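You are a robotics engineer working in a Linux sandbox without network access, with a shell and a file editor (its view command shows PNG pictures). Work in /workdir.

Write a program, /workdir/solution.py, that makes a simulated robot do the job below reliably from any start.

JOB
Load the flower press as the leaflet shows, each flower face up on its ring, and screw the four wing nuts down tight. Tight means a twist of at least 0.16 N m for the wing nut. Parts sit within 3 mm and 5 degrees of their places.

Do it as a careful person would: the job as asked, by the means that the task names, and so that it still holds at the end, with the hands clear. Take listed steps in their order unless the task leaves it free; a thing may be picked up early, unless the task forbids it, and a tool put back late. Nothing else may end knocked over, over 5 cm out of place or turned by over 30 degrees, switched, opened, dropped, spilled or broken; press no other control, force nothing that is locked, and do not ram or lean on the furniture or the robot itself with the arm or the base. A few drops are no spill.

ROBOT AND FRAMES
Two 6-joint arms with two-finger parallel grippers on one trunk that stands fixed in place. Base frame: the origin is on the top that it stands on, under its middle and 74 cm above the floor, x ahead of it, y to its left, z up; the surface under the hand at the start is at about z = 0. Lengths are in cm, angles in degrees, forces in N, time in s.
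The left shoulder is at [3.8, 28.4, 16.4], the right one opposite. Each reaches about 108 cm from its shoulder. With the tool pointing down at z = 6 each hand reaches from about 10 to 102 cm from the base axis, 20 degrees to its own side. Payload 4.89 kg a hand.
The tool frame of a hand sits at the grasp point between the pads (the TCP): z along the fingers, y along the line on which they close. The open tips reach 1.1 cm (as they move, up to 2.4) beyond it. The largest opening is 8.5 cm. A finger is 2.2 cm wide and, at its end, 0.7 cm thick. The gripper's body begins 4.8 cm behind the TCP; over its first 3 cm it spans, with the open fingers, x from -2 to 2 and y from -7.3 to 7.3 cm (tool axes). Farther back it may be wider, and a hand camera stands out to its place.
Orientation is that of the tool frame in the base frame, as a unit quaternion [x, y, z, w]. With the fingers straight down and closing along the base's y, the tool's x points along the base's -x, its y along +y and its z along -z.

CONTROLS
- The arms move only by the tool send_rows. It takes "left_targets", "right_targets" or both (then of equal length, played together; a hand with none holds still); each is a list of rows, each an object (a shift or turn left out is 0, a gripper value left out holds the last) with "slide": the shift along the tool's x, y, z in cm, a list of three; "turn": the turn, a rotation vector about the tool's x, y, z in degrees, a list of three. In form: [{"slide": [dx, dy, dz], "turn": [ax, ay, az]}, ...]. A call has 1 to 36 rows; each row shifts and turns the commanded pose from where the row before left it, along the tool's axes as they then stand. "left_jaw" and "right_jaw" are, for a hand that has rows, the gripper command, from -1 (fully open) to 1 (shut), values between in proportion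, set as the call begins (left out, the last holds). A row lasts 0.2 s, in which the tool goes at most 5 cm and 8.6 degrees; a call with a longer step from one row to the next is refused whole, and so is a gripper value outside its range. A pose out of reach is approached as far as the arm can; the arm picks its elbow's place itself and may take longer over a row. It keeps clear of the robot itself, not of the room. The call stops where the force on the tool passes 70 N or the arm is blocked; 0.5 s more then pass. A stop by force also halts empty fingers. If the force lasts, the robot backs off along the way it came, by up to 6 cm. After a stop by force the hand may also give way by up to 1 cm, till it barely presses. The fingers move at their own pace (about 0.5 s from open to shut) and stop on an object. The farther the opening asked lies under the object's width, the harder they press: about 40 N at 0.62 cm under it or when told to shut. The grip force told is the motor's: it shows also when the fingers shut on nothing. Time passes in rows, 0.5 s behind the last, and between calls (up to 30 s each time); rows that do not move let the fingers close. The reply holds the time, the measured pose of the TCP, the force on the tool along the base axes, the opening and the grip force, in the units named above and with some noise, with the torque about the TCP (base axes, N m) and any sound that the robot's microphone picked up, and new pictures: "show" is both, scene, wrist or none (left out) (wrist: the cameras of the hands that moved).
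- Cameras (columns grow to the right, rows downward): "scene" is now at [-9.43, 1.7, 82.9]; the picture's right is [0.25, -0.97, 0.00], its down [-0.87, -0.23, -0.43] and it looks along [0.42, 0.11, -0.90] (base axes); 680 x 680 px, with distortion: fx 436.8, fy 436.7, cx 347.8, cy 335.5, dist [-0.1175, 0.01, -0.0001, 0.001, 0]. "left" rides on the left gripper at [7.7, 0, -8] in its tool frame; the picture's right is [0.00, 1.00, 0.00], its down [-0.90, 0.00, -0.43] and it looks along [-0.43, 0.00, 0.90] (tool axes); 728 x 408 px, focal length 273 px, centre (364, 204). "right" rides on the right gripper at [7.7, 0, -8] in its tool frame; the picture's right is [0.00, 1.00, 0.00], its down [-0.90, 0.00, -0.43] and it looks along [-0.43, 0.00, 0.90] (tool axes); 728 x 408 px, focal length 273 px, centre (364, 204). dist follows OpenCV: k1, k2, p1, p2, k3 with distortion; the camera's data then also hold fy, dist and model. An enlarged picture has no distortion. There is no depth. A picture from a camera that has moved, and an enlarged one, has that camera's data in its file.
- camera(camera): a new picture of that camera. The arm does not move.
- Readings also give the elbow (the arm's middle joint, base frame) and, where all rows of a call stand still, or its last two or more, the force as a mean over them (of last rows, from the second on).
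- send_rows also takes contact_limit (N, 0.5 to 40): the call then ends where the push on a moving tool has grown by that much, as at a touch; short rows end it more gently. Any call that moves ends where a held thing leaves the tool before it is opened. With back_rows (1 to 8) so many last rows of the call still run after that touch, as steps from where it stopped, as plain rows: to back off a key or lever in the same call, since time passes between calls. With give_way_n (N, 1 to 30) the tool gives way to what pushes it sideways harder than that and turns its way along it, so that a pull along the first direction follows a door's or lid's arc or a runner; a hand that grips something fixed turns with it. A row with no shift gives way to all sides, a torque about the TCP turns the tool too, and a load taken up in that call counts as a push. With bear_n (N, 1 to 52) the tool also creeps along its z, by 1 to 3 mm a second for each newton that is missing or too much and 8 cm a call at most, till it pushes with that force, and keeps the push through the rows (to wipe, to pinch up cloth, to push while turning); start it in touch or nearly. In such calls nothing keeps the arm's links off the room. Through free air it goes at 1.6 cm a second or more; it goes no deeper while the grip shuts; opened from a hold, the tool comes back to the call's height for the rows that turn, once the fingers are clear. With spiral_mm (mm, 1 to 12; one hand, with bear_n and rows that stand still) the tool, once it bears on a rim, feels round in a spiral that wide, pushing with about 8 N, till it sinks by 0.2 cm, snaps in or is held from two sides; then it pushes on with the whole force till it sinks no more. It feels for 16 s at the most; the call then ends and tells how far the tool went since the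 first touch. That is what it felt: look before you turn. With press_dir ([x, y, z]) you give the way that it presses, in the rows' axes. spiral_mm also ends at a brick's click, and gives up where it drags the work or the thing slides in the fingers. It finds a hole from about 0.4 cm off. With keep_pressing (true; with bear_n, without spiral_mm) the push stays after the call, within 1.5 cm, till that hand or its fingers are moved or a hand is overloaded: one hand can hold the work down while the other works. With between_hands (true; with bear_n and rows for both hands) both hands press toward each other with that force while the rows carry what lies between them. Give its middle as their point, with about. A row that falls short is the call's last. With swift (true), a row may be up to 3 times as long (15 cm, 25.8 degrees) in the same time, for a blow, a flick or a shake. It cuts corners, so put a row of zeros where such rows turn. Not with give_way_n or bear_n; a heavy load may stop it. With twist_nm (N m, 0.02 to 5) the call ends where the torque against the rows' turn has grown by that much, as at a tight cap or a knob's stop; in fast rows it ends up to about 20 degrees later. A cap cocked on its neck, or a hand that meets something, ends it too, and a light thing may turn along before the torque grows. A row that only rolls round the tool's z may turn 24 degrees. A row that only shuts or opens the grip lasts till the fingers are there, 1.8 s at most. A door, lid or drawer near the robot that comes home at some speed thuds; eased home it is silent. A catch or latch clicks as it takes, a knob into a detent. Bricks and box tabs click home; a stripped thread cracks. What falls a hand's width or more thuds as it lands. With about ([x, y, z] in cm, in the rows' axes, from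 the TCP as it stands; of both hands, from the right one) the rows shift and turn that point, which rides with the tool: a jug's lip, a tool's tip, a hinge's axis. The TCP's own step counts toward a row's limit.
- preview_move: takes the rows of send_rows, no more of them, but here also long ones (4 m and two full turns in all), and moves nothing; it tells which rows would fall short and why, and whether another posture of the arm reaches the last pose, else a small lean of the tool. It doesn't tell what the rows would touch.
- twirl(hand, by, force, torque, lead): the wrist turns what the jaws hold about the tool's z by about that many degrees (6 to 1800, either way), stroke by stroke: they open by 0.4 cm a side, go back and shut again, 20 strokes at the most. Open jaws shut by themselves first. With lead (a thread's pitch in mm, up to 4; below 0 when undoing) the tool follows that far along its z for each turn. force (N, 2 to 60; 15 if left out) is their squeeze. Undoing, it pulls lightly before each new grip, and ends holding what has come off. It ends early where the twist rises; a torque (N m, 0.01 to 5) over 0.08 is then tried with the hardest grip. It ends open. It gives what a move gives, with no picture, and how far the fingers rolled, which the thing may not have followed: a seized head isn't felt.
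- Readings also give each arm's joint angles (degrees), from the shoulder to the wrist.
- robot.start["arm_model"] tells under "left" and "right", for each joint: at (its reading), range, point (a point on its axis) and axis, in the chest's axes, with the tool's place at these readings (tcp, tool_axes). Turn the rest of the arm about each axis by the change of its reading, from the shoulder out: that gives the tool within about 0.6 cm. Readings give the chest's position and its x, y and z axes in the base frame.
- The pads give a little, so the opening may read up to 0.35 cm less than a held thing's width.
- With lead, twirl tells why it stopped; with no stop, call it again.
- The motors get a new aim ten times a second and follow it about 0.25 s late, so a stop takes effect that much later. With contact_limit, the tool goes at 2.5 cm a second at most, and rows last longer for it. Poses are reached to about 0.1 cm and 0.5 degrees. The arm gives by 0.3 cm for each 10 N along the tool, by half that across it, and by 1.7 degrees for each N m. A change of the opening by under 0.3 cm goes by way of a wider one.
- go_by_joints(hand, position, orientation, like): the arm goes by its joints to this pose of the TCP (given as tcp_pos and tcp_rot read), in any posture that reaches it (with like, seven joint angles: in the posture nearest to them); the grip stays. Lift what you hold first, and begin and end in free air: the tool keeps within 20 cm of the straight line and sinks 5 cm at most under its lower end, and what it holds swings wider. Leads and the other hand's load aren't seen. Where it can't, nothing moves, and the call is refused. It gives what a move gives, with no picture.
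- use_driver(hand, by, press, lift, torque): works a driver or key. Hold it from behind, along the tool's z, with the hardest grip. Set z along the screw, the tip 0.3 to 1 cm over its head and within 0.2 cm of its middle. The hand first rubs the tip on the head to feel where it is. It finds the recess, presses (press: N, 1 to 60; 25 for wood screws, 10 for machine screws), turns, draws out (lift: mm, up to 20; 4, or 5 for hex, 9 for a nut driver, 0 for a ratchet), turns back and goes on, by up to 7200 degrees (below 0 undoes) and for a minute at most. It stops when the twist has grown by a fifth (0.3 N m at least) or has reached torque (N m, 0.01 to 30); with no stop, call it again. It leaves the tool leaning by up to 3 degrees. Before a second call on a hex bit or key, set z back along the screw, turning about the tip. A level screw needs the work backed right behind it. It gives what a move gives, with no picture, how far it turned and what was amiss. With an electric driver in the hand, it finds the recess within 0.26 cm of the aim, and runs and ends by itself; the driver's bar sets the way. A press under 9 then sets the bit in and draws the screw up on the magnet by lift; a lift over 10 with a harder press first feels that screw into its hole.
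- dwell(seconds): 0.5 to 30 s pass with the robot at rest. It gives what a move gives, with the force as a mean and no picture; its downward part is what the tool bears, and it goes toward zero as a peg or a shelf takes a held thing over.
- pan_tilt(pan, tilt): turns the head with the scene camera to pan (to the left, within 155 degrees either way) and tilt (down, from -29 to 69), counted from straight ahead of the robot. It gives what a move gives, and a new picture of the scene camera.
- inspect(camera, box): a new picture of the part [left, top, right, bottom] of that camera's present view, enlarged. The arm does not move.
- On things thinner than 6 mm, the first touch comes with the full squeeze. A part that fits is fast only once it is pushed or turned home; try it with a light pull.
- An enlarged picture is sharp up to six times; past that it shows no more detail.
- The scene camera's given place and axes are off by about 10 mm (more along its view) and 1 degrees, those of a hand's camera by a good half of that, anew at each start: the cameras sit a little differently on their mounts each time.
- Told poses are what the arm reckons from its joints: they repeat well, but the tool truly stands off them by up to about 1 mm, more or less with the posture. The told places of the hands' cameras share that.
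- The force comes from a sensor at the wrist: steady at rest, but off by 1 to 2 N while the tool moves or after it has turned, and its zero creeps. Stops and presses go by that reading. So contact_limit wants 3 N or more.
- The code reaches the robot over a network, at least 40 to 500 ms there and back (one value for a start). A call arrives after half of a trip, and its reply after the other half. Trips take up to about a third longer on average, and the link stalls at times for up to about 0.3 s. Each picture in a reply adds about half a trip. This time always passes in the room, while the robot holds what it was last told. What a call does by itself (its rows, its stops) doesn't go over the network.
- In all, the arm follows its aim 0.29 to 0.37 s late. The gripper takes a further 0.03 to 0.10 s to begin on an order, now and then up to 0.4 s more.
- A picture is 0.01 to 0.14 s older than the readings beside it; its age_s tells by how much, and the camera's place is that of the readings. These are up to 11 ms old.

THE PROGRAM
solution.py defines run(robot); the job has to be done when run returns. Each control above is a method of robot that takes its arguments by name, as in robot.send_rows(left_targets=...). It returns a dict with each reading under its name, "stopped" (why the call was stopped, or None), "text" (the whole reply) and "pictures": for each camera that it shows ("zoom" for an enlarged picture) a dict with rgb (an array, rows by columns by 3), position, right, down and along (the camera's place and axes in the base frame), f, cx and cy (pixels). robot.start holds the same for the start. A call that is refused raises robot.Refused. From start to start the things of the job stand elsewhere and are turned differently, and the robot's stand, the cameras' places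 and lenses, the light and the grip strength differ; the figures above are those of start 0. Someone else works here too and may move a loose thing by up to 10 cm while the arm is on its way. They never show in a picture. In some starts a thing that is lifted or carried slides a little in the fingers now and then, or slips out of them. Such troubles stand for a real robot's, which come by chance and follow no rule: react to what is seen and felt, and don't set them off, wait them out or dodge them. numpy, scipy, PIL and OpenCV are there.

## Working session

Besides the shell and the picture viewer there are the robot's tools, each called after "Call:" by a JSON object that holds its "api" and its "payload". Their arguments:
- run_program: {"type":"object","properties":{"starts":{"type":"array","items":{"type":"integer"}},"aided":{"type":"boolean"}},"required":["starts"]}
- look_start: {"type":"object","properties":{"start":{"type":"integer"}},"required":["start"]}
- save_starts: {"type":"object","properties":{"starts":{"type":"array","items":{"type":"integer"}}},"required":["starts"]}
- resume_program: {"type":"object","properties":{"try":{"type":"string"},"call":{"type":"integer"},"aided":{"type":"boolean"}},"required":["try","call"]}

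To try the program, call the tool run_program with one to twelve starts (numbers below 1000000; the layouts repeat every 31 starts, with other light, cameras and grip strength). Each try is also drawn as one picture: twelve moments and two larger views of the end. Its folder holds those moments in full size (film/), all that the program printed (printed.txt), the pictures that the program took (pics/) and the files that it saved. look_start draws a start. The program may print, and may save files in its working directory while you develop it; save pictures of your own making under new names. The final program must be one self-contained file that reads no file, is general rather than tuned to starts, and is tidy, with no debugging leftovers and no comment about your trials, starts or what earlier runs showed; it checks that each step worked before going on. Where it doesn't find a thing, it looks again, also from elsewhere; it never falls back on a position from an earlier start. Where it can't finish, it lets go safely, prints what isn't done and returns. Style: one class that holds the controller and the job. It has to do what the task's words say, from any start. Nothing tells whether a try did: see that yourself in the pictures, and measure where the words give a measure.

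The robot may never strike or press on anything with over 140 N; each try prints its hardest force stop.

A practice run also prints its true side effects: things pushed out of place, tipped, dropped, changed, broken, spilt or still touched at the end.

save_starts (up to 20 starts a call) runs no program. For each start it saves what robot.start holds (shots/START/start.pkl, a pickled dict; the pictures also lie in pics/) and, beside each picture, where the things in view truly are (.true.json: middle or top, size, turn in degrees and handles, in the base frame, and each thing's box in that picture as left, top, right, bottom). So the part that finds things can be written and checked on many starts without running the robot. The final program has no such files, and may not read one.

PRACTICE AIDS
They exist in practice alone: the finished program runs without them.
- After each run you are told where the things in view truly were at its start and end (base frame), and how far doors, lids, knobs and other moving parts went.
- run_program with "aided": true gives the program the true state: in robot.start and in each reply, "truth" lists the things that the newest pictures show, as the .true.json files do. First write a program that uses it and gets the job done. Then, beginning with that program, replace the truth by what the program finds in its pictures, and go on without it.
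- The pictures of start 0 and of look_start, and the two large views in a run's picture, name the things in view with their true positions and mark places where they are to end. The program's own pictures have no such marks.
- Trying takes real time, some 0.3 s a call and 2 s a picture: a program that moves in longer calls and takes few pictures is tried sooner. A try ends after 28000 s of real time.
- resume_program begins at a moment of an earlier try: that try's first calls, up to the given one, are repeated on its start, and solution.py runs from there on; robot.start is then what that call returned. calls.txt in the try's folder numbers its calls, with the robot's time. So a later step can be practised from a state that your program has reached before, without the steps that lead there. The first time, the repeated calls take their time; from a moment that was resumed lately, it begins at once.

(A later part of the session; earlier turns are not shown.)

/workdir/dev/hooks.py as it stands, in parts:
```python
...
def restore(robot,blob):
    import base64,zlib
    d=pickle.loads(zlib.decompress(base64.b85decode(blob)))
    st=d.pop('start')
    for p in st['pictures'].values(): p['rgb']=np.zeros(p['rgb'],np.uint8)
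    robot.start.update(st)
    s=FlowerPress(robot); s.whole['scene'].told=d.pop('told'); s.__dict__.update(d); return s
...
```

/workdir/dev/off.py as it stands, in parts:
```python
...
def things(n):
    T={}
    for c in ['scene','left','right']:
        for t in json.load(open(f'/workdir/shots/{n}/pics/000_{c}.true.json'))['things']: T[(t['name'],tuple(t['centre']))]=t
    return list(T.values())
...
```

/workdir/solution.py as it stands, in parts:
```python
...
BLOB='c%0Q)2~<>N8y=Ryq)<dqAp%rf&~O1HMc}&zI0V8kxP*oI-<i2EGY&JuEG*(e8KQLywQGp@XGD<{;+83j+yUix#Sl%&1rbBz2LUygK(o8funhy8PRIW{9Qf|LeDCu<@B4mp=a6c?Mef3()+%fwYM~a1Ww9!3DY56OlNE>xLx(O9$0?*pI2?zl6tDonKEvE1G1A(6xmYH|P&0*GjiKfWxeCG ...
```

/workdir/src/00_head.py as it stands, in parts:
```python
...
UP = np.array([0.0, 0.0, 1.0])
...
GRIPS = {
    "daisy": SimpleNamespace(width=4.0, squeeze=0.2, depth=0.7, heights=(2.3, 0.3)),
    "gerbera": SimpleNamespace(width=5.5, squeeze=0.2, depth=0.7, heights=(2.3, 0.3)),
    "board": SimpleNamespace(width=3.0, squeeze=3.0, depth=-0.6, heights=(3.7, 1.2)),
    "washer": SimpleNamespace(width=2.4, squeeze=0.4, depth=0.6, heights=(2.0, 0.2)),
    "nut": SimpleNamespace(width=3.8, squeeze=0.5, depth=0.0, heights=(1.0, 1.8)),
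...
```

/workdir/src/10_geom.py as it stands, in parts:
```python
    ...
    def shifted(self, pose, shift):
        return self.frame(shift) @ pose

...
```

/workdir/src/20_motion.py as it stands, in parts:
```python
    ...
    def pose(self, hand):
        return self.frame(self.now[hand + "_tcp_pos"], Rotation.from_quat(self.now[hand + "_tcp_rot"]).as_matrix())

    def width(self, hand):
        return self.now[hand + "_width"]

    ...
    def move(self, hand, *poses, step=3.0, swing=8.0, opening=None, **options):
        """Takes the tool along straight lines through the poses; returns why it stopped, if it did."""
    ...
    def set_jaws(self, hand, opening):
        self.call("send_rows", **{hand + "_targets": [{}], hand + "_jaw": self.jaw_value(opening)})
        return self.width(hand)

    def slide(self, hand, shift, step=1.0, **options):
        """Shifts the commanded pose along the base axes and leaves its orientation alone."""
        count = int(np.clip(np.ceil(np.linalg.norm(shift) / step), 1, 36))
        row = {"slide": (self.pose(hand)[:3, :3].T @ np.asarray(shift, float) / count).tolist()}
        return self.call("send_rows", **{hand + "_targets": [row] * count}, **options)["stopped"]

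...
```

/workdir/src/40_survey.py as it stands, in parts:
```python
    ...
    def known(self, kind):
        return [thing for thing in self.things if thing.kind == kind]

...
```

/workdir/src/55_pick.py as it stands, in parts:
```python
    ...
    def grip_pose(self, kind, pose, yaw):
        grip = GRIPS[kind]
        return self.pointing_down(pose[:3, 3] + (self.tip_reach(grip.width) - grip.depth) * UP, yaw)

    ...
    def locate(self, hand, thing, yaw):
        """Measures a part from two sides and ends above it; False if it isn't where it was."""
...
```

```bash
cd /workdir; cat src/40_survey.py src/50_pads.py src/55_pick.py
```

```text
    # -------------------------------------------------------------- survey

    def note(self, kind, pose):
        """Keeps a thing in mind, or corrects the place of one that is known already."""
        for thing in self.known(kind):
            if self.gap(thing.pose, pose)[0] < 2.4:
                thing.pose = pose
                return thing
        self.things.append(SimpleNamespace(kind=kind, pose=pose))
        return self.things[-1]

    def known(self, kind):
        return [thing for thing in self.things if thing.kind == kind]

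    def forget(self, *gone):
        self.things = [thing for thing in self.things if not any(thing is other for other in gone)]

    def heading(self, hand, point):
        """Direction from an arm's foot to a point."""
        x, y, _ = np.asarray(point) - self.arms[hand].points[0]
        return np.degrees(np.arctan2(y, x))

    def park(self, hand):
        foot = self.arms[hand].points[0]
        side = np.sign(foot[1])
        goal = self.pointing_down((foot[0] + 10, foot[1] + 46 * side, 34), 45 * side)
        if self.gap(self.pose(hand), goal)[0] > 2:
            self.travel(hand, goal)

    def overview(self):
        """Finds the press and the tall things near it with the head camera."""
        for hand in self.arms:
            self.slide(hand, (0, 0, max(0, 38 - self.pose(hand)[2, 3])), step=4)
        for hand in self.arms:
            self.park(hand)
        pan, tilt = self.now["head pan, tilt"]
        for turn in (20, -20, 0, None):
            view = self.look("scene")
            bases = self.find_bases(view)
            if bases:
                break
            if turn is None:
                raise RuntimeError("the press is nowhere to be seen")
            self.call("pan_tilt", pan=pan + turn, tilt=tilt - 4)
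        for pose in self.find_pots(view):
            self.note("pot", pose)
        for pose in self.find_leaflets(view):
            self.note("leaflet", pose)
            self.note("wall", self.flat(self.apply(pose, (LEAFLET_LENGTH, 0, 0))))
        seen = self.fit([view], "base", self.on_level(bases[0], BASE_TOP, view), reaches=(1.0, 0.6))[0]
        self.stack, self.bolts = self.note("stack", seen), self.note("bolts", seen)

    def on_level(self, pose, height, view):
        """pose moved along the line of sight to a height."""
        camera = view.pose[:3, 3]
        return self.flat(camera + (pose[:3, 3] - camera) * (height - camera[2]) / (pose[2, 3] - camera[2]),
                         self.yaw_of(pose))

    def calibrate(self, hand):
        """Looks at the press from several sides; solves for its place and for how the camera sits."""
        press = self.stack.pose
        home = self.heading(hand, press[:3, 3])
        views, traces = [], []
        for turn, height, ahead, aside in ((0, 36, 8, 0), (-120, 26, 6, 6), (-120, 26, 10, -7), (0, 24, 6, -7),
                                           (0, 24, 6, 7), (120, 26, 10, 7), (120, 26, 6, -6), (60, 22, 5, 0)):
            place = press[:3, 3] + self.spin(UP, home + turn) @ (self.mounts[hand][0, 3] - ahead, aside, 0)
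            goal = self.pointing_down((*place[:2], height + self.mounts[hand][2, 3]), home + turn)
            if self.clearance(hand, [goal]) < 1.5:
                continue
            self.travel(hand, goal)
            view = self.zoom(hand, press[:3, 3], 13)
            for base in self.find_bases(view)[:1]:
                base, share = self.fit([view], "base", base, FREE, (0.4, 0.2, 0.15))
                if share > 0.5 and self.gap(base, press)[0] < 6:
                    views.append(view)
                    traces.append(self.trace(view, self.models["base"], base, 0.15))
                    press = self.on_level(base, BASE_TOP, view)
        if len(views) < 4:
            raise RuntimeError(f"the {hand} camera does not get a clear view of the press")

        def errors(change):
            correction, pose = self.nudged(np.eye(4), change[:6]), self.nudged(press, change[6:] @ np.eye(6)[LEVEL])
            return np.concatenate([self.misfit(traced, view.told @ correction, pose)
                                   for traced, view in zip(traces, views)] + [change[:6] * 0.01])

        change = np.zeros(9)
        for scale in (0.5, 0.05):
            change = least_squares(errors, change, loss="soft_l1", f_scale=scale).x
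        self.corrections[hand] = self.nudged(np.eye(4), change[:6])
        self.press[hand] = self.nudged(press, change[6:] @ np.eye(6)[LEVEL])
        self.debug("calibrate", hand, len(views), change[:6], self.press[hand][:3, 3], self.yaw_of(self.press[hand]), np.median(np.abs(errors(change))))
        shift = self.press[hand][:3, 3] - self.stack.pose[:3, 3]
        for thing in self.known("leaflet") + self.known("wall") + self.known("pot"):
            thing.pose = self.shifted(thing.pose, shift)
        self.stack.pose = self.bolts.pose = self.press[hand]

    def calibrate_head(self):
        """Corrects the head camera's pose so that it sees the press where the hands found it."""
        press = self.press["scene"] = self.bolts.pose
        view = self.zoom("scene", press[:3, 3], 15)
        bases = self.find_bases(view)
        if not bases:
            raise RuntimeError("the head camera does not get a clear view of the press")
        base = self.fit([view], "base", bases[0], FLOATING, (0.4, 0.2, 0.15))[0]
        traced = self.trace(view, self.models["base"], base, 0.15)

        def errors(change):
            return np.concatenate([self.misfit(traced, self.nudged(view.told, change), press), change * 0.15])

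        change = np.zeros(6)
        for scale in (1.0, 0.1):
            change = least_squares(errors, change, loss="soft_l1", f_scale=scale).x
        self.corrections["scene"] = self.nudged(np.eye(4), change)
        self.debug("head", change, np.median(np.abs(errors(change))))

    def in_press(self, pose):
        """Whether a pose lies over the base or its tabs."""
        x, y, _ = np.abs(self.apply(np.linalg.inv(self.bolts.pose), pose[:3, 3]))
        return max(x, y) < BASE_HALF or (x < 1.5 and y < BASE_HALF + 2.5)

    def take_stock(self, view):
        """Notes the loose things in a whole picture, but not the drawings on the leaflet."""
        chart = self.table_chart(view, 0)
        paper = self.paper(chart)
        for kind, finder in self.finders.items():
            for pose in finder(view):
                behind = np.linalg.norm(chart.places - self.on_level(pose, 0, view)[:3, 3], axis=2) < 0.5
                if not self.in_press(pose) and not paper[behind].any():
                    self.note(kind, pose)

    def survey(self, hand):
        """Looks over the hand's half of the table from above."""
        side = np.sign(self.arms[hand].points[0][1])
        for ahead, aside, yaw in ((4, 8, 180), (-12, 18, 0), (8, 32, 90 * side)):
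            target = self.bolts.pose[:3, 3] + (ahead, aside * side, 0)
            goals = [self.viewpoint(hand, target, 44, yaw + turn) for turn in (0, 45, -45, 90, -90, 180)]
            for goal in [goal for goal in goals if self.clearance(hand, [goal]) > 1.5][:1]:
                self.travel(hand, goal)
                self.take_stock(self.look(hand))

    # ---------------------------------------------------------------- pads

    def pinch_pose(self, side, flip, lift, tilt, depth, opening, pivot):
        """Tool pose whose lower finger carries the edge of a pad.

        side is the pad's frame when it lies flat: origin under its middle, x away from the hand. The
        pad is raised by the angle lift about a line pivot beyond its middle, the fingers slope by
        tilt and reach depth past the edge. flip picks the side of the hand that the camera is on.
        """
        edge = np.array([pivot, 0, 0]) + self.spin((0, 1, 0), lift) @ (-PAD_HALF - pivot, 0, 0)
        along, _, across = self.spin((0, 1, 0), tilt).T
        position = edge + across * opening / 2 - along * (self.tip_reach(opening) - depth)
        return side @ self.frame(position, np.array([np.cross(flip * across, along), flip * across, along]).T)

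    def scoop_path(self, pad, turn, flip):
        """Tool poses that bring a finger under a pad's overhanging edge and raise that edge."""
        side = self.flat((*pad[:2, 3], BLOCK_TOP), self.yaw_of(pad) + turn)
        under = self.pinch_pose(side, flip, -1.5, 45, 2.0, SCOOP_OPENING, BLOCK_HALF)
        outside = self.shifted(under, -2.7 * side[:3, 0])
        raised = [self.pinch_pose(side, flip, lift, tilt, depth, SCOOP_OPENING, BLOCK_HALF)
                  for lift, tilt, depth in ((2, 42, 2.2), (7, 37, 2.5), (12, 31, 2.9))]
        pinched = self.pinch_pose(side, flip, PAD_LIFT, PAD_LIFT, 3.3, PAD_THICK, BLOCK_HALF)
        return [self.shifted(outside, 5 * UP), outside, under, *raised, pinched, self.shifted(pinched, 6 * UP)]

    def lowering_path(self, side, flip, depth):
        """Tool poses that let the raised edge of a pad down and slide the finger out from under it."""
        return [self.pinch_pose(side, flip, lift, tilt, min(depth, most), LOWER_OPENING, PAD_HALF)
                for lift, tilt, most in ((19, 27, 2), (14, 35, 1.6), (10, 43, 1.4), (7, 51, 1.1), (4.5, 56, 0.7),
                                         (2.5, 58, 0.25), (1.7, 58, 0), (1.7, 58, -1))]

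    def pad_seat(self, hand, turn, height):
        return self.press[hand] @ self.flat((0, 0, height - BASE_TOP), turn)

    def tilted_pad(self, seat):
        """Pose of a pad's upper face when its far edge stands on a seat and its near edge is raised."""
        return self.nudged(seat, (PAD_HALF, 0, 0, 0, PAD_LIFT, 0)) @ self.frame((-PAD_HALF, 0, PAD_THICK))

    def pad_grip(self, flip):
        """The usual pose of a pinched pad in the tool's frame, and spheres that cover the pad."""
        grip = np.linalg.inv(self.pinch_pose(np.eye(4), flip, PAD_LIFT, PAD_LIFT, PAD_DEPTH, PAD_THICK, PAD_HALF))
        grip = grip @ self.tilted_pad(np.eye(4))
        spots = [(x, y, -PAD_THICK / 2) for x, y in product(np.linspace(-6.6, 6.6, 7), repeat=2) if abs(x) + abs(y) < 11.5]
        return grip, np.c_[self.apply(grip, spots), np.full(len(spots), 0.9)]

    def pad_hover(self, seat, grip):
        shift = (BOLT_TOP + 1.5 - seat[2, 3]) * UP - 0.55 * seat[:3, 0]
        return self.shifted(self.tilted_pad(seat), shift) @ np.linalg.inv(grip)

    def plan_pad(self, pads, height):
        """The pad, hand and sides that leave the most room for taking, carrying and laying it."""
        plans = []
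        for hand, flip in product(self.arms, (1, -1)):
            seats = []
            for turn in (0, 90, 180, 270):
                seat = self.pad_seat(hand, turn, height)
                hover = self.pad_hover(seat, self.pad_grip(flip)[0])
                path = self.line(hover, *self.lowering_path(seat, flip, PAD_DEPTH))
                room = self.clearance(hand, path, LOWER_OPENING, (self.stack, "table", "other hand"), -0.5)
                if room > -0.5:
                    seats.append((min(room, self.in_view(hand, hover, seat[:3, 3]) - 4), seat, hover))
            for pad, turn in product(pads, (0, 90, 180, 270)):
                path = self.scoop_path(pad.pose, turn, flip)
                steps = self.line(*path[:3], *path[-2:])
                if self.clearance(hand, steps, SCOOP_OPENING, (pad, "other hand"), -0.6) > -0.6:
                    free = self.clearance(hand, steps, SCOOP_OPENING, (pad, "table", "other hand"))
                    for room, seat, hover in seats:
                        change = np.abs(self.inverse(hand, hover) - self.inverse(hand, path[-1])).max()
                        plans.append(SimpleNamespace(merit=min(room, free, 1.5) - change / 200, pad=pad, hand=hand,
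                                                     flip=flip, turn=turn, seat=seat, hover=hover, path=path))
        for plan in sorted(plans, key=lambda plan: -plan.merit)[:12]:
            hand, empty = plan.hand, self.load[plan.hand]
            there = self.route(hand, self.pose(hand), plan.path[0], SCOOP_OPENING, ("other hand",))
            self.load[hand] = self.pad_grip(plan.flip)[1]
            back = there and self.route(hand, plan.path[-1], plan.hover, PAD_THICK, (plan.pad, "other hand"))
            self.load[hand] = empty
            if back:
                return plan
        return None

    def seen_by_head(self, hand, kind, expected, free):
        """A thing's pose near the press as the head camera sees it, in the reckoning of a hand, or None."""
        to_head = self.press["scene"] @ np.linalg.inv(self.press[hand])
        expected = to_head @ expected
        view = self.zoom("scene", expected[:3, 3], 10)
        for pose in self.find_rings(self.chart(view, expected, 10, 0.12)):
            turn = self.wrap(self.yaw_of(np.linalg.inv(expected) @ pose), 90)
            pose, share = self.fit([view], kind, self.frame(pose[:3, 3], expected[:3, :3] @ self.spin(UP, turn)), free)
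            self.debug("head sees", share, "free:", self.coordinates(np.linalg.inv(pose) @ self.fit([view], kind, pose, FREE, (0.2, 0.15))[0]))
            if share > 0.5:
                return np.linalg.inv(to_head) @ pose
        return None

    def lay_pad(self):
        top = self.stack.pose[2, 3]
        rest = top - (FLOWER_THICK if top > BASE_TOP + 0.1 else 0)
        plan = self.plan_pad(self.known("pad"), rest)
        hand, pad, flip, seat = plan.hand, plan.pad, plan.flip, plan.seat
        self.debug("plan", plan.merit, hand, pad.pose[:2, 3], flip, plan.turn, self.yaw_of(seat))
        self.park(OTHER[hand])
        self.travel(hand, plan.path[0], SCOOP_OPENING)
        view = self.zoom(hand, pad.pose[:3, 3], 8)
        pose, share = self.fit([view], "pad", self.flat((*pad.pose[:2, 3], BLOCK_TOP + PAD_THICK), self.yaw_of(pad.pose)))
        self.debug("close", share, self.coordinates(pose))
        path = self.scoop_path(pose, plan.turn, flip)
        self.move(hand, *path[:2])
        self.move(hand, path[2], step=0.8, contact_limit=8)
        self.move(hand, *path[3:-1], step=1.3, swing=4)
        self.debug("pinched", self.set_jaws(hand, 0))
        self.move(hand, path[-1], step=1.5)
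        pad.kind, pad.pose = "block", self.flat((*pose[:2, 3], BLOCK_TOP), self.yaw_of(pose))
        grip, self.load[hand] = self.pad_grip(flip)
        self.travel(hand, plan.hover)
        for height, back in ((1.5, 0.35), (0.25, 0.05)):
            seen = self.seen_by_head(hand, "pad", self.pose(hand) @ grip, LEVEL)
            self.debug("grip change", self.coordinates(np.linalg.inv(self.pose(hand) @ grip) @ seen), truth(self.now, "blotter pad"))
            grip = np.linalg.inv(self.pose(hand)) @ seen
            goal = self.shifted(self.tilted_pad(seat), height * UP - back * seat[:3, 0]) @ np.linalg.inv(grip)
            if height > 1:
                self.move(hand, self.shifted(goal, (BOLT_TOP - rest - height) * UP - 0.2 * seat[:3, 0]), step=1, swing=3)
            self.move(hand, goal, step=0.5, swing=3, contact_limit=5)
            show(self, hand, "down")
        self.load[hand] = np.zeros((0, 4))
        tips = self.apply(np.linalg.inv(grip), (0, 0, self.tip_reach(PAD_THICK)))
        path = self.lowering_path(seat @ self.frame((0.1, tips[1], top - rest)), flip, PAD_HALF + tips[0])
        self.debug("tips", tips)
        self.set_jaws(hand, LOWER_OPENING)
        self.move(hand, *path, step=0.4, swing=3)
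        self.move(hand, self.shifted(path[-1], 7 * UP - 3 * seat[:3, 0]), step=2)
        place = self.pad_seat(hand, 0, top + PAD_THICK)
        seen = self.seen_by_head(hand, "pad", place, LEVEL)
        self.pad_shift = np.linalg.inv(place) @ seen
        self.debug("laid", self.coordinates(self.pad_shift), truth(self.now, "blotter pad"))
        self.stack.pose = self.shifted(self.stack.pose, PAD_THICK * UP)

    # ------------------------------------------------- gripping from above

    def grip_pose(self, kind, pose, yaw):
        grip = GRIPS[kind]
        return self.pointing_down(pose[:3, 3] + (self.tip_reach(grip.width) - grip.depth) * UP, yaw)

    def lookouts(self, hand, kind, pose, yaw):
        """Two tool poses above a part: one with the camera straight over it, one ready to go down."""
        ready = self.shifted(self.grip_pose(kind, pose, yaw), (8 if kind == "board" else 4.5) * UP)
        return [self.nudged(ready, (-self.mounts[hand][0, 3], 0, -5, 0, 0, 0)), ready]

    def grip_yaws(self, thing):
        if thing.kind == "nut":
            return self.yaw_of(thing.pose) + np.array([0, 180]) + NUT_TURN
        if thing.kind == "washer" and thing.pose[2, 3] > 1:
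            return self.rail + np.array([0, 180])
        return np.arange(0, 360, 30)

    def plan_pick(self, things):
        """The part, hand and yaw that leave enough room and need the least travel."""
        plans = []
        for thing, hand in product(things, self.arms):
            for yaw in self.grip_yaws(thing):
                pose = self.grip_pose(thing.kind, thing.pose, yaw)
                room = self.clearance(hand, self.line(*self.lookouts(hand, thing.kind, thing.pose, yaw), pose),
                                      GRIPS[thing.kind].width + 1.2, (thing, "table", "other hand"), -1)
                distance, angle = self.gap(self.pose(hand), pose)
                roll = abs(self.wrap(yaw - self.heading(hand, pose[:3, 3])))
                if room > -1:
                    plans.append((min(room, 1.5) - distance / 200 - roll / 500, thing, hand, yaw))
        return max(plans, key=lambda plan: plan[0])[1:] if plans else None

    def sight(self, hand, thing, within):
        """An enlarged picture of a part and the part's pose in it, if it lies near where it is expected."""
        view = self.zoom(hand, thing.pose[:3, 3], 12 if thing.kind == "board" else 3.2 + within)
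        for height in (thing.pose[2, 3], *GRIPS[thing.kind].heights):
            expected = self.on_level(thing.pose, height, view)
            for pose in sorted(self.finders[thing.kind](view, height), key=lambda pose: self.gap(pose, expected)[0]):
                if self.gap(pose, expected)[0] < within + 1:
                    pose, share = self.refine(view, thing.kind, pose)
                    self.debug("sight", thing.kind, share, pose[:3, 3], self.yaw_of(pose))
                    if share > 0.5:
                        return view, pose
        return view, None

    def refine(self, view, kind, pose):
        if kind == "board":
            return self.fit([view], kind, pose, FLOATING, (0.4, 0.2, 0.15))
        return self.fit([view], kind, pose, [0, 1, 2] if kind == "washer" else [0, 1], (0.45, 0.3, 0.2, 0.2))

    def locate(self, hand, thing, yaw):
        """Measures a part from two sides and ends above it; False if it isn't where it was."""
        rays = []
        for index, within in enumerate((2.5, 1.5)):
            self.travel(hand, self.lookouts(hand, thing.kind, thing.pose, yaw)[index], GRIPS[thing.kind].width + 1.2)
            view, pose = self.sight(hand, thing, within)
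            if pose is None:
                return False
            rays.append((view.pose[:3, 3], pose[:3, 3] - view.pose[:3, 3]))
            thing.pose = self.flat(pose[:3, 3], self.yaw_of(thing.pose if index else pose))
        (first, along), (second, across) = rays
        lengths = np.linalg.lstsq(np.c_[along, -across], second - first, rcond=None)[0]
        point = first + lengths[0] * along
        miss = np.linalg.norm(point - second - lengths[1] * across)
        self.debug("locate", thing.kind, point, "miss", miss)
        height = min(GRIPS[thing.kind].heights, key=lambda usual: abs(usual - point[2]))
        thing.pose = self.flat((*point[:2], height if abs(height - point[2]) < 0.3 else point[2]), self.yaw_of(thing.pose))
        return miss < 0.3

    def pick(self, kind):
        """Takes up a part; gives the hand and the part's pose in the tool's frame."""
        grip = GRIPS[kind]
        thing, hand, yaw = self.plan_pick(self.known(kind))
        self.park(OTHER[hand])
        assert self.locate(hand, thing, yaw)
        if kind == "nut":
            yaw += self.wrap(self.grip_yaws(thing)[0] - yaw, 180)
        goal = self.grip_pose(kind, thing.pose, yaw)
        self.move(hand, self.shifted(goal, 2 * UP), step=1.5)
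        self.move(hand, goal, step=0.5, contact_limit=6)
        self.settle(hand, goal[:3, 3], 0.08, 2)
        self.set_jaws(hand, grip.width - grip.squeeze)
        show(self, hand, "gripped")
        held = np.linalg.inv(self.pose(hand)) @ thing.pose
        self.forget(thing)
        self.slide(hand, 4 * UP, step=1.5)
        return hand, held

    def in_hand(self, hand, kind, held):
        """The pose of a held part in the tool's frame as the hand's camera sees it, or None."""
        pose = self.pose(hand) @ held
        view = self.zoom(hand, pose[:3, 3], 12 if kind == "board" else 2.2)
        if kind == "board":
            pose, share = self.fit([view], kind, pose, FREE)
        else:
            pose, share = self.refine(view, kind, pose)
        seen = np.linalg.inv(self.pose(hand)) @ pose
        self.debug("in hand", kind, share, self.coordinates(np.linalg.inv(held) @ seen))
        return seen if share > 0.4 else None

    def best_yaw(self, hand, kind, pose, yaws):
        """The yaw at which a part is set down with the most room."""
        def merit(yaw):
            goal = self.grip_pose(kind, pose, yaw)
            room = self.clearance(hand, [self.shifted(goal, 6 * UP), goal], GRIPS[kind].width + 0.8, (self.stack, "table"))
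            return min(room, 1.5) - abs(self.wrap(yaw - self.heading(hand, pose[:3, 3]))) / 500
        return max(yaws, key=merit)

    # ------------------------------------------------------------- flowers

    def pad_in_press(self, hand):
        """Pose of the top pad as a hand's camera sees it from where it is."""
        expected = self.pad_seat(hand, 0, self.stack.pose[2, 3])
        return self.fit([self.zoom(hand, expected[:3, 3], 7)], "pad", expected)

    def lay_flower(self, kind, corner):
        hand, held = self.pick(kind)
        top = self.stack.pose[2, 3]
        seat = self.pad_seat(hand, 0, top + FLOWER_THICK)
        offset = np.array([*corner, 0]) * RING_OFFSET
        place = self.apply(seat @ self.pad_shift, offset) / 2 + self.apply(seat, offset) / 2
        yaw = self.best_yaw(hand, kind, self.flat(place), self.yaw_of(seat) + np.arange(0, 360, 45) if corner == (0, 0) else
                            self.yaw_of(seat) + np.degrees(np.arctan2(corner[1], corner[0])) + np.array([0, 180]))
        self.load[hand] = np.array([(*held[:3, 3], GRIPS[kind].width / 2)])
        goal = self.grip_pose(kind, self.flat(place), yaw)
        self.travel(hand, self.shifted(goal, (BOLT_TOP + 3 - top) * UP))
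        self.load[hand] = np.zeros((0, 4))
        self.move(hand, self.shifted(goal, 1.5 * UP), step=1.5)
        held = self.in_hand(hand, kind, held)
        position = place - self.pose(hand)[:3, :3] @ held[:3, 3]
        self.slide(hand, position + 0.5 * UP - self.pose(hand)[:3, 3])
        self.settle(hand, position + 0.1 * UP, 0.05, 3)
        show(self, hand, "over")
        self.set_jaws(hand, GRIPS[kind].width + 0.7)
        self.slide(hand, 6.5 * UP, step=2)
        view, pose = self.sight(hand, SimpleNamespace(kind=kind, pose=self.flat(place)), 1)
        self.debug("laid", kind, pose[:3, 3] - place, self.apply(np.linalg.inv(seat), pose[:3, 3]))
```

```bash
cd /workdir; cat dev/hooks.py dev/mk.sh dev/e8.py dev/e9.py dev/e10.py dev/off.py
```

```text
import pickle, os
np.set_printoptions(precision=2,suppress=True,linewidth=200)
def _debug(s,*a):
    print(f"[{s.now['t']:.0f}s #{getattr(s,'ncalls',0)}]",*[round(float(x),3) if isinstance(x,(float,np.floating)) else x for x in a],flush=True)
FlowerPress.debug=_debug
_call=FlowerPress.call
def _counted(s,control,**k):
    s.ncalls=getattr(s,'ncalls',0)+1
    return _call(s,control,**k)
FlowerPress.call=_counted
STATE=('things','press','stack','bolts','corrections','gains','mounts','load','ncalls')
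def checkpoint(s,name):
    d={k:v for k,v in s.__dict__.items() if k not in ('robot','now','arms','models','finders','whole')}
    d['told']=s.whole['scene'].told
    d['start']={k:v for k,v in s.robot.start.items() if k in('arm_model','pictures')}
    pickle.dump(d,open(f'ck_{name}_{s.ncalls}.pkl','wb')); s.debug('checkpoint',name)
def restore(robot,blob):
    import base64,zlib
    d=pickle.loads(zlib.decompress(base64.b85decode(blob)))
    st=d.pop('start')
    for p in st['pictures'].values(): p['rgb']=np.zeros(p['rgb'],np.uint8)
    robot.start.update(st)
    s=FlowerPress(robot); s.whole['scene'].told=d.pop('told'); s.__dict__.update(d); return s
def show(s,h,tag=''):
    t=s.now
    s.debug(tag, h, t[h+'_tcp_pos'], 'F', t[h+'_wrist_force'], 'T', t[h+'_torque'], 'w', t[h+'_width'], t[h+'_finger_force'], t.get('stopped') or '')
def truth(rep,name):
    return [(t['centre'],t['yaw'],t['tilt']) for t in rep.get('truth',[]) if t['name']==name and abs(t['centre'][0]-31)<12] or ''
#!/bin/bash
# mk.sh experiment.py [checkpoint.pkl]
cat /workdir/src/[0-8]*.py /workdir/dev/hooks.py "$1" > /workdir/solution.py
if [ -n "$2" ]; then python3 - "$2" >> /workdir/solution.py <<'P'
import sys,pickle,base64,zlib
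d=pickle.load(open(sys.argv[1],'rb'))
for p in d['start']['pictures'].values(): p['rgb']=p['rgb'].shape
print('BLOB=%r'%base64.b85encode(zlib.compress(pickle.dumps(d))).decode())
P
fi
python3 -m py_compile /workdir/solution.py
def run(robot):
    s=FlowerPress(robot)
    s.overview()
    for h in ('right','left'):
        s.calibrate(h); s.survey(h); s.park(h)
    s.calibrate_head()
    s.debug([(t.kind,*t.pose[:2,3].round().astype(int).tolist()) for t in s.things])
    checkpoint(s,'survey')
    s.lay_pad()
    checkpoint(s,'pad1')
def run(robot):
    s=restore(robot,BLOB)
    s.lay_pad()
    checkpoint(s,'pad1')
    for c in CORNERS: s.lay_flower('daisy',c)
    s.stack.pose=s.shifted(s.stack.pose,FLOWER_THICK*UP)
    checkpoint(s,'daisies')
    s.lay_pad()
    s.lay_flower('gerbera',(0,0))
    s.stack.pose=s.shifted(s.stack.pose,FLOWER_THICK*UP)
    s.lay_pad()
    checkpoint(s,'pad3')
def run(robot):
    s=restore(robot,BLOB); h='left'
    s.debug=lambda *a: None
    rng=np.random.default_rng(1)
    t=sorted(s.known('daisy'),key=lambda t:-t.pose[1,3])[0]
    s.locate(h,t,-30)
    g=s.grip_pose(t.kind,t.pose,rng.uniform(-35,35)); g=s.shifted(g,(*rng.uniform(-.08,.08,2),0))
    s.move(h,g,step=1.5,opening=5.2); s.zoom(h,t.pose[:3,3],2.4)
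    s.set_jaws(h,3.8); print(s.now['text']); print([k for k in s.now])
    s.zoom(h,t.pose[:3,3],2.4)
    s.slide(h,UP*1); show(s,h); s.zoom(h,t.pose[:3,3]+UP,2.4); s.slide(h,-UP)
    for w in (3.45,3.1,2.7):
        s.set_jaws(h,w); print(w,s.width(h),s.now[h+'_finger_force'],s.now['stopped'],s.now.get('sound'))
        s.zoom(h,t.pose[:3,3],2.4)
    s.set_jaws(h,5.2); s.slide(h,UP*5)
import glob,json,pickle,numpy as np
src=''.join(open(f).read() for f in sorted(glob.glob('/workdir/src/[0-8]*.py')))
exec(compile(src,'sol','exec'))
class Fake:
    class Refused(Exception): pass
    def __init__(s,n): s.start=pickle.load(open(f'/workdir/shots/{n}/start.pkl','rb'))
def things(n):
    T={}
    for c in ['scene','left','right']:
        for t in json.load(open(f'/workdir/shots/{n}/pics/000_{c}.true.json'))['things']: T[(t['name'],tuple(t['centre']))]=t
    return list(T.values())
from PIL import Image
def load(path):
    j=json.load(open(path[:-4]+'.json')); j['rgb']=np.array(Image.open(path).convert('RGB')); return j
def replay(run):
    """FlowerPress on a finished run's start pictures."""
    n=int(run.rstrip('/').split('start')[-1]); f=Fake(n if n<16 else 0)
    f.start['pictures']={c:load(f'{run}/pics/000_{c}.png') for c in('scene','left','right')}
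    return FlowerPress(f)
np.set_printoptions(precision=2,suppress=True,linewidth=200)
FlowerPress.debug=lambda s,*a: print(*[round(float(x),3) if isinstance(x,(float,np.floating)) else x for x in a])
def from_ck(path):
    d=pickle.load(open(path,'rb')); f=Fake(0); f.start.update(d.pop('start')); s=FlowerPress(f); s.whole['scene'].told=d.pop('told',None); s.__dict__.update(d); return s

def put(s,h,pose,w=8.5):
    j=s.inverse(h,pose); a=np.zeros(7); a[s.arms[h].real]=j
    s.now[h+'_joint angles']=a; s.now[h+'_tcp_pos']=pose[:3,3]; s.now[h+'_tcp_rot']=Rotation.from_matrix(pose[:3,:3]).as_quat(); s.now[h+'_width']=w
def parked(s):
    for h in s.arms:
        foot=s.arms[h].points[0]; side=np.sign(foot[1]); put(s,h,s.pointing_down((foot[0]+10,foot[1]+46*side,34),45*side))
```

View /workdir/start0/pics/000_scene.png

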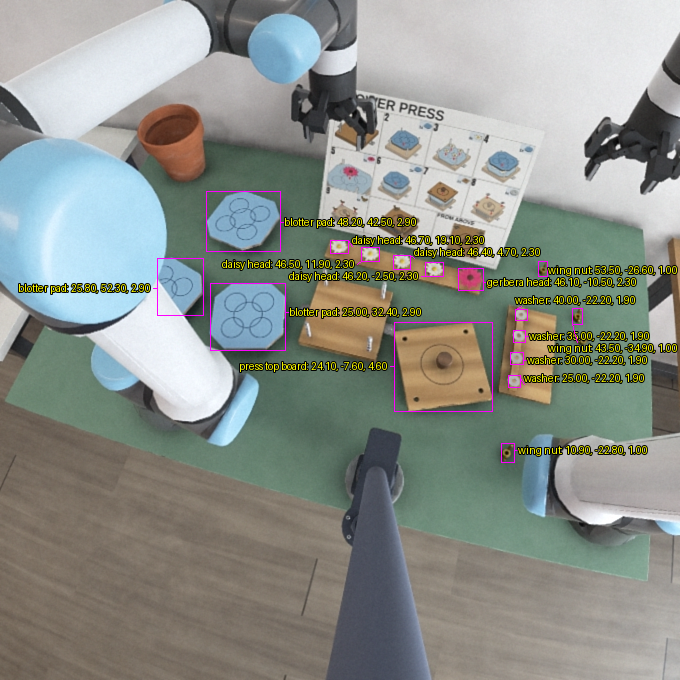

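```bash
cd /workdir; ls runs/020_start0 runs/020_start0/pics | tail -40; cat runs/020_start0/printed.txt; tail -20 runs/020_start0/calls.txt | cut -c1-250
```

```text
runs/020_start0:
calls.txt
film
film.png
pics
printed.txt
solution.py

runs/020_start0/pics:
072_zoom.json
072_zoom.png
074_zoom.json
074_zoom.png
077_zoom.json
077_zoom.png
079_zoom.json
079_zoom.png
081_zoom.json
081_zoom.png
083_zoom.json
083_zoom.png
086_zoom.json
086_zoom.png
089_zoom.json
089_zoom.png
091_zoom.json
091_zoom.png
t: 142.8
left_tcp_pos: [46.76, 18.96, 3.75]
left_tcp_rot: [-0.004, 1.0, -0.002, -0.002]
left_wrist_force: [0.5, 0.3, -0.2]
left_mean force: [0.73, 0.44, 0.47]
left_torque: [-0.05, 0.08, -0.01]
left_width: 3.77
left_finger_force: 0.0
left_joint angles: [12.7, 12.9, 0.0, 126.7, 139.5, 89.7, 13.2]
left_elbow: [15.12, 39.2, 57.79]
right_tcp_pos: [16.12, -87.98, 33.73]
right_tcp_rot: [0.383, 0.924, 0.003, 0.003]
right_wrist_force: [0.2, 1.3, -0.8]
right_mean force: [0.15, 1.24, -0.63]
right_torque: [-0.16, 0.01, -0.01]
right_width: 8.53
right_finger_force: 0.0
right_joint angles: [-94.3, -5.4, 0.0, 96.5, 90.9, 89.6, -49.3]
right_elbow: [7.0, -37.98, 58.69]
left joints allow a turn about the tool's z of: [180.0, -160.0]
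chest position: [0.0, -0.0, 16.41]
chest axes: [[1.0, 0.0, 0.0], [0.0, 1.0, 0.0], [0.0, 0.0, 1.0]]
head pan, tilt: [14.5, 64.4]
stopped in row 1 (left hand): the held thing left the tool; the commanded pose is now the measured one
['stopped', 'text', 't', 'left_tcp_pos', 'left_tcp_rot', 'left_wrist_force', 'left_torque', 'left_width', 'left_finger_force', 'left_joint angles', 'left_elbow', 'right_tcp_pos', 'right_tcp_rot', 'right_wrist_force', 'right_torque', 'right_width', 'right_finger_force', 'right_joint angles', 'right_elbow', 'chest position', 'chest axes', 'head pan, tilt', '4.69 times; it has an f, cx and cy of its own', 'pictures', 'arm_model', "left joints allow a turn about the tool's z of", '2.30 times; it has an f, cx and cy of its own', '2.63 times; it has an f, cx and cy of its own', '3.83 times; it has an f, cx and cy of its own', 'left_mean force', 'right_mean force', 'stopped in row 1 (left hand)']
3.45 3.93 0.6 stopped in row 1 (left hand): the held thing left the tool; the commanded pose is now the measured one None
3.1 3.2 5.3 None None
2.7 3.07 14.1 None None
53 131.4 s inspect
54 138.1 s send_rows
55 138.1 s inspect
56 139.5 s send_rows
57 139.5 s inspect
58 141.1 s send_rows
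59 141.1 s inspect
60 142.8 s send_rows
61 142.8 s inspect
62 143.7 s send_rows
63 143.8 s inspect
64 144.7 s send_rows
65 146.4 s send_rows
66 146.4 s inspect
67 147.3 s send_rows
68 147.4 s inspect
69 148.9 s send_rows
70 148.9 s inspect
71 150.0 s send_rows
72 151.7 s send_rows
```

```bash
cd /workdir; cat dev/mont.py; P=runs/020_start0/pics; python3 dev/mont.py /tmp/m.png 3 0.5 $P/07[2479]_zoom.png $P/08[1369]_zoom.png $P/091_zoom.png; cat runs/020_start0/calls.txt | tail -40 | cut -c1-200 | head -5
```

```text
import sys
from PIL import Image
out,cols,scale=sys.argv[1],int(sys.argv[2]),float(sys.argv[3])
ims=[Image.open(f).convert('RGB') for f in sys.argv[4:]]
ims=[i.resize((int(i.width*scale),int(i.height*scale)),Image.LANCZOS) for i in ims]
w=max(i.width for i in ims);h=max(i.height for i in ims)
W=Image.new('RGB',(w*cols,h*((len(ims)+cols-1)//cols)))
for k,i in enumerate(ims): W.paste(i,((k%cols)*w,(k//cols)*h))
W.save(out)
33 86.4 s inspect
34 88.5 s send_rows
35 88.5 s inspect
36 93.2 s send_rows
37 93.3 s inspect
```

View /tmp/m.png

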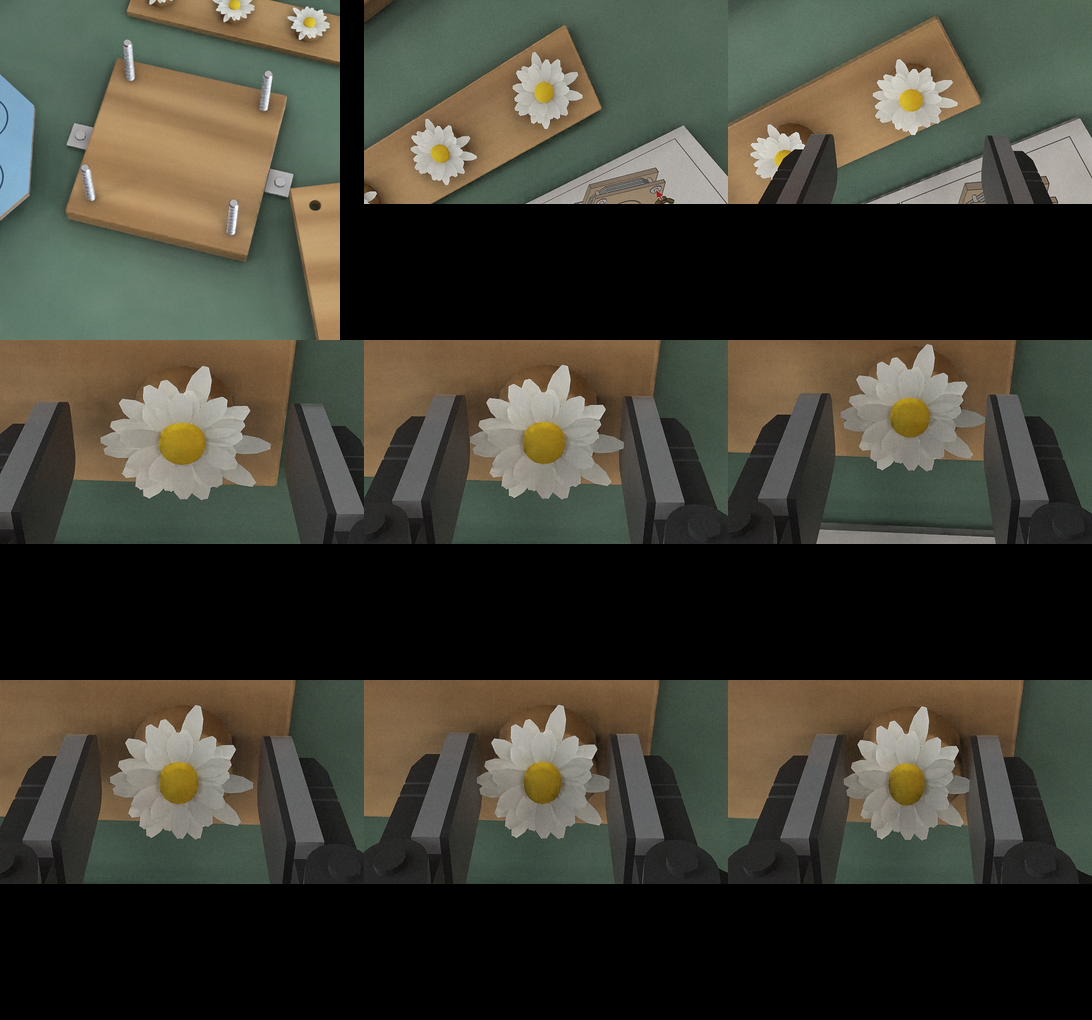

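```bash
cd /workdir; cat > dev/e11.py <<'E'
def run(robot):
    s=restore(robot,BLOB); h='left'
    s.debug=lambda *a: None
    rng=np.random.default_rng(1)
    ts=sorted(s.known('daisy'),key=lambda t:-t.pose[1,3])
    for t,prot in zip(ts,[(4.45,4.13,3.8),(4.5,4.2,3.88),(4.7,4.35,4.02,3.7),(4.6,4.3,3.65)]):
        s.locate(h,t,-30)
        out=[]
        for k in range(20):
            g=s.grip_pose(t.kind,t.pose,rng.uniform(-35,35)); g=s.shifted(g,(*rng.uniform(-.06,.06,2),0))
            s.move(h,g,step=1.5,opening=5.0)
            st=''
            for w in prot:
                s.set_jaws(h,w); st+='!' if s.now['stopped'] else ''
            out.append(f"{s.width(h):.2f}/{s.now[h+'_finger_force']}{st}")
            s.set_jaws(h,5.0)
            if st: break
        print(prot,' '.join(out))
        s.slide(h,UP*6)
E
dev/mk.sh dev/e11.py runs/014_start0/ck_survey_53.pkl
```

```text
(no output)
```

Call:
{"api": "resume_program", "payload": {"try": "runs/014_start0", "call": 53}}

```text
start 0: the program ran to its end; ended at 319 s after 147 calls; force stops 0; side effects: press bloom0 broken; press bloom2 broken; picture: runs/021_start0/film.png
truly, at the start (base frame, cm): blotter pad middle [25.0, 32.4, 2.9], turned -75.0 degrees; blotter pad middle [25.8, 52.3, 2.9], turned -108.0 degrees; blotter pad middle [48.2, 42.5, 2.9], turned -101.0 degrees; daisy head middle [46.7, 19.1, 2.3], turned -91.0 degrees; daisy head middle [46.5, 11.9, 2.3], turned -91.0 degrees; daisy head middle [46.4, 4.7, 2.3], turned -91.0 degrees; daisy head middle [46.2, -2.5, 2.3], turned -91.0 degrees; gerbera head middle [46.1, -10.5, 2.3], turned -91.0 degrees; press top board middle [24.1, -7.6, 4.6], turned -68.0 degrees; washer middle [25.0, -22.2, 1.9], turned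 -90.0 degrees; washer middle [30.0, -22.2, 1.9], turned -90.0 degrees; washer middle [35.0, -22.2, 1.9], turned -90.0 degrees; washer middle [40.0, -22.2, 1.9], turned -90.0 degrees; wing nut middle [43.5, -34.9, 1.0], turned 174.0 degrees; wing nut middle [53.5, -26.6, 1.0], turned -13.0 degrees; wing nut middle [10.9, -22.8, 1.0], turned 160.0 degrees
truly, at the end (base frame, cm): blotter pad middle [25.0, 32.4, 2.9], turned -75.0 degrees; blotter pad middle [25.8, 52.3, 2.9], turned -108.0 degrees; blotter pad middle [48.2, 42.5, 2.9], turned -101.0 degrees; daisy head middle [46.7, 19.1, 2.3], turned -92.0 degrees; daisy head middle [46.5, 11.9, 2.3], turned -90.0 degrees; daisy head middle [46.4, 4.8, 2.3], turned -91.0 degrees; daisy head middle [46.2, -2.5, 2.3], turned -91.0 degrees; gerbera head middle [46.1, -10.5, 2.3], turned -91.0 degrees; press top board middle [24.1, -7.6, 4.6], turned -68.0 degrees; washer middle [25.0, -22.2, 1.9], turned -90.0 degrees; washer middle [30.0, -22.2, 1.9], turned -90.0 degrees; washer middle [35.0, -22.2, 1.9], turned -90.0 degrees; washer middle [40.0, -22.2, 1.9], turned -90.0 degrees; wing nut middle [43.5, -34.9, 1.0], turned 174.0 degrees; wing nut middle [53.5, -26.6, 1.0], turned -13.0 degrees; wing nut middle [10.9, -22.8, 1.0], turned 160.0 degrees
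(4.45, 4.13, 3.8) 3.87/2.6 4.00/0.0!
(4.5, 4.2, 3.88) 3.85/4.2 3.93/0.6 3.93/0.2 3.95/0.8 3.93/2.0 3.93/1.3 3.93/0.3 3.95/0.7 3.85/4.3 3.95/1.1 3.95/0.6 3.95/0.4 3.93/1.9 3.95/1.4 3.85/4.6 3.95/1.4 3.95/1.0 3.93/1.8 3.93/0.9 3.95/0.2
(4.7, 4.35, 4.02, 3.7) 3.80/5.5 3.69/0.1!
(4.6, 4.3, 3.65) 3.72/1.1!
```

```bash
cd /workdir; python3 - <<'E'
exec(open('dev/off.py').read())
import collections
d=collections.defaultdict(set)
for n in range(16):
    for t in things(n): d[t['name']].add(tuple(t['size']))
for k,v in d.items(): print(k,sorted(v)[:8])
print(things(0)[3])
E
cat > dev/e11.py <<'E'
def run(robot):
    s=restore(robot,BLOB); h='left'
    s.debug=lambda *a: None
    rng=np.random.default_rng(2)
    ts=sorted(s.known('daisy'),key=lambda t:-t.pose[1,3])+s.known('gerbera')
    for t,prot in zip(ts,[(4.18,3.86),(4.22,3.9),(4.26,3.94),(3.92,),(5.72,5.4)]):
        s.locate(h,t,-30)
        out=[]; W=GRIPS[t.kind].width
        for k in range(10):
            g=s.grip_pose(t.kind,t.pose,rng.uniform(-35,35)); g=s.shifted(g,(*rng.uniform(-.06,.06,2),0))
            s.move(h,g,step=1.5,opening=W+0.6)
            st=''
            for w in prot:
                s.set_jaws(h,w); st+='!' if s.now['stopped'] else ''
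            o=f"{s.width(h):.2f}/{s.now[h+'_finger_force']}"
            s.slide(h,UP*1.2,show='wrist'); st+='?' if s.now['stopped'] else ''
            c=min([x for x in s.now['truth'] if 'head' in x['name']],key=lambda x:np.linalg.norm(np.array(x['centre'])-t.pose[:3,3]))
            out.append(o+f">{s.width(h):.2f}/{s.now[h+'_finger_force']}{st} z{c['centre'][2]} t{c['tilt']};")
            s.slide(h,-UP*1.15)
            s.set_jaws(h,W+0.6)
            if '!' in st: break
        print(prot,' '.join(out))
        s.slide(h,UP*6)
E
dev/mk.sh dev/e11.py runs/014_start0/ck_survey_53.pkl
```

```text
blotter pad [(14.8, 14.8, 0.7)]
daisy head [(4.0, 4.0, 0.5)]
gerbera head [(5.5, 5.5, 0.5)]
press top board [(16.0, 16.0, 4.2)]
washer [(2.4, 2.3, 0.2)]
wing nut [(3.8, 1.7, 2.1)]
leaflet [(42.0, 19.3, 26.5)]
peg board [(35.0, 5.0, 2.0)]
{'name': 'daisy head', 'centre': [46.7, 19.1, 2.3], 'size': [4.0, 4.0, 0.5], 'yaw': -91.0, 'tilt': 0, 'foot_top_z': [2.0, 2.5], 'box': [680, 95, 710, 124]}
```

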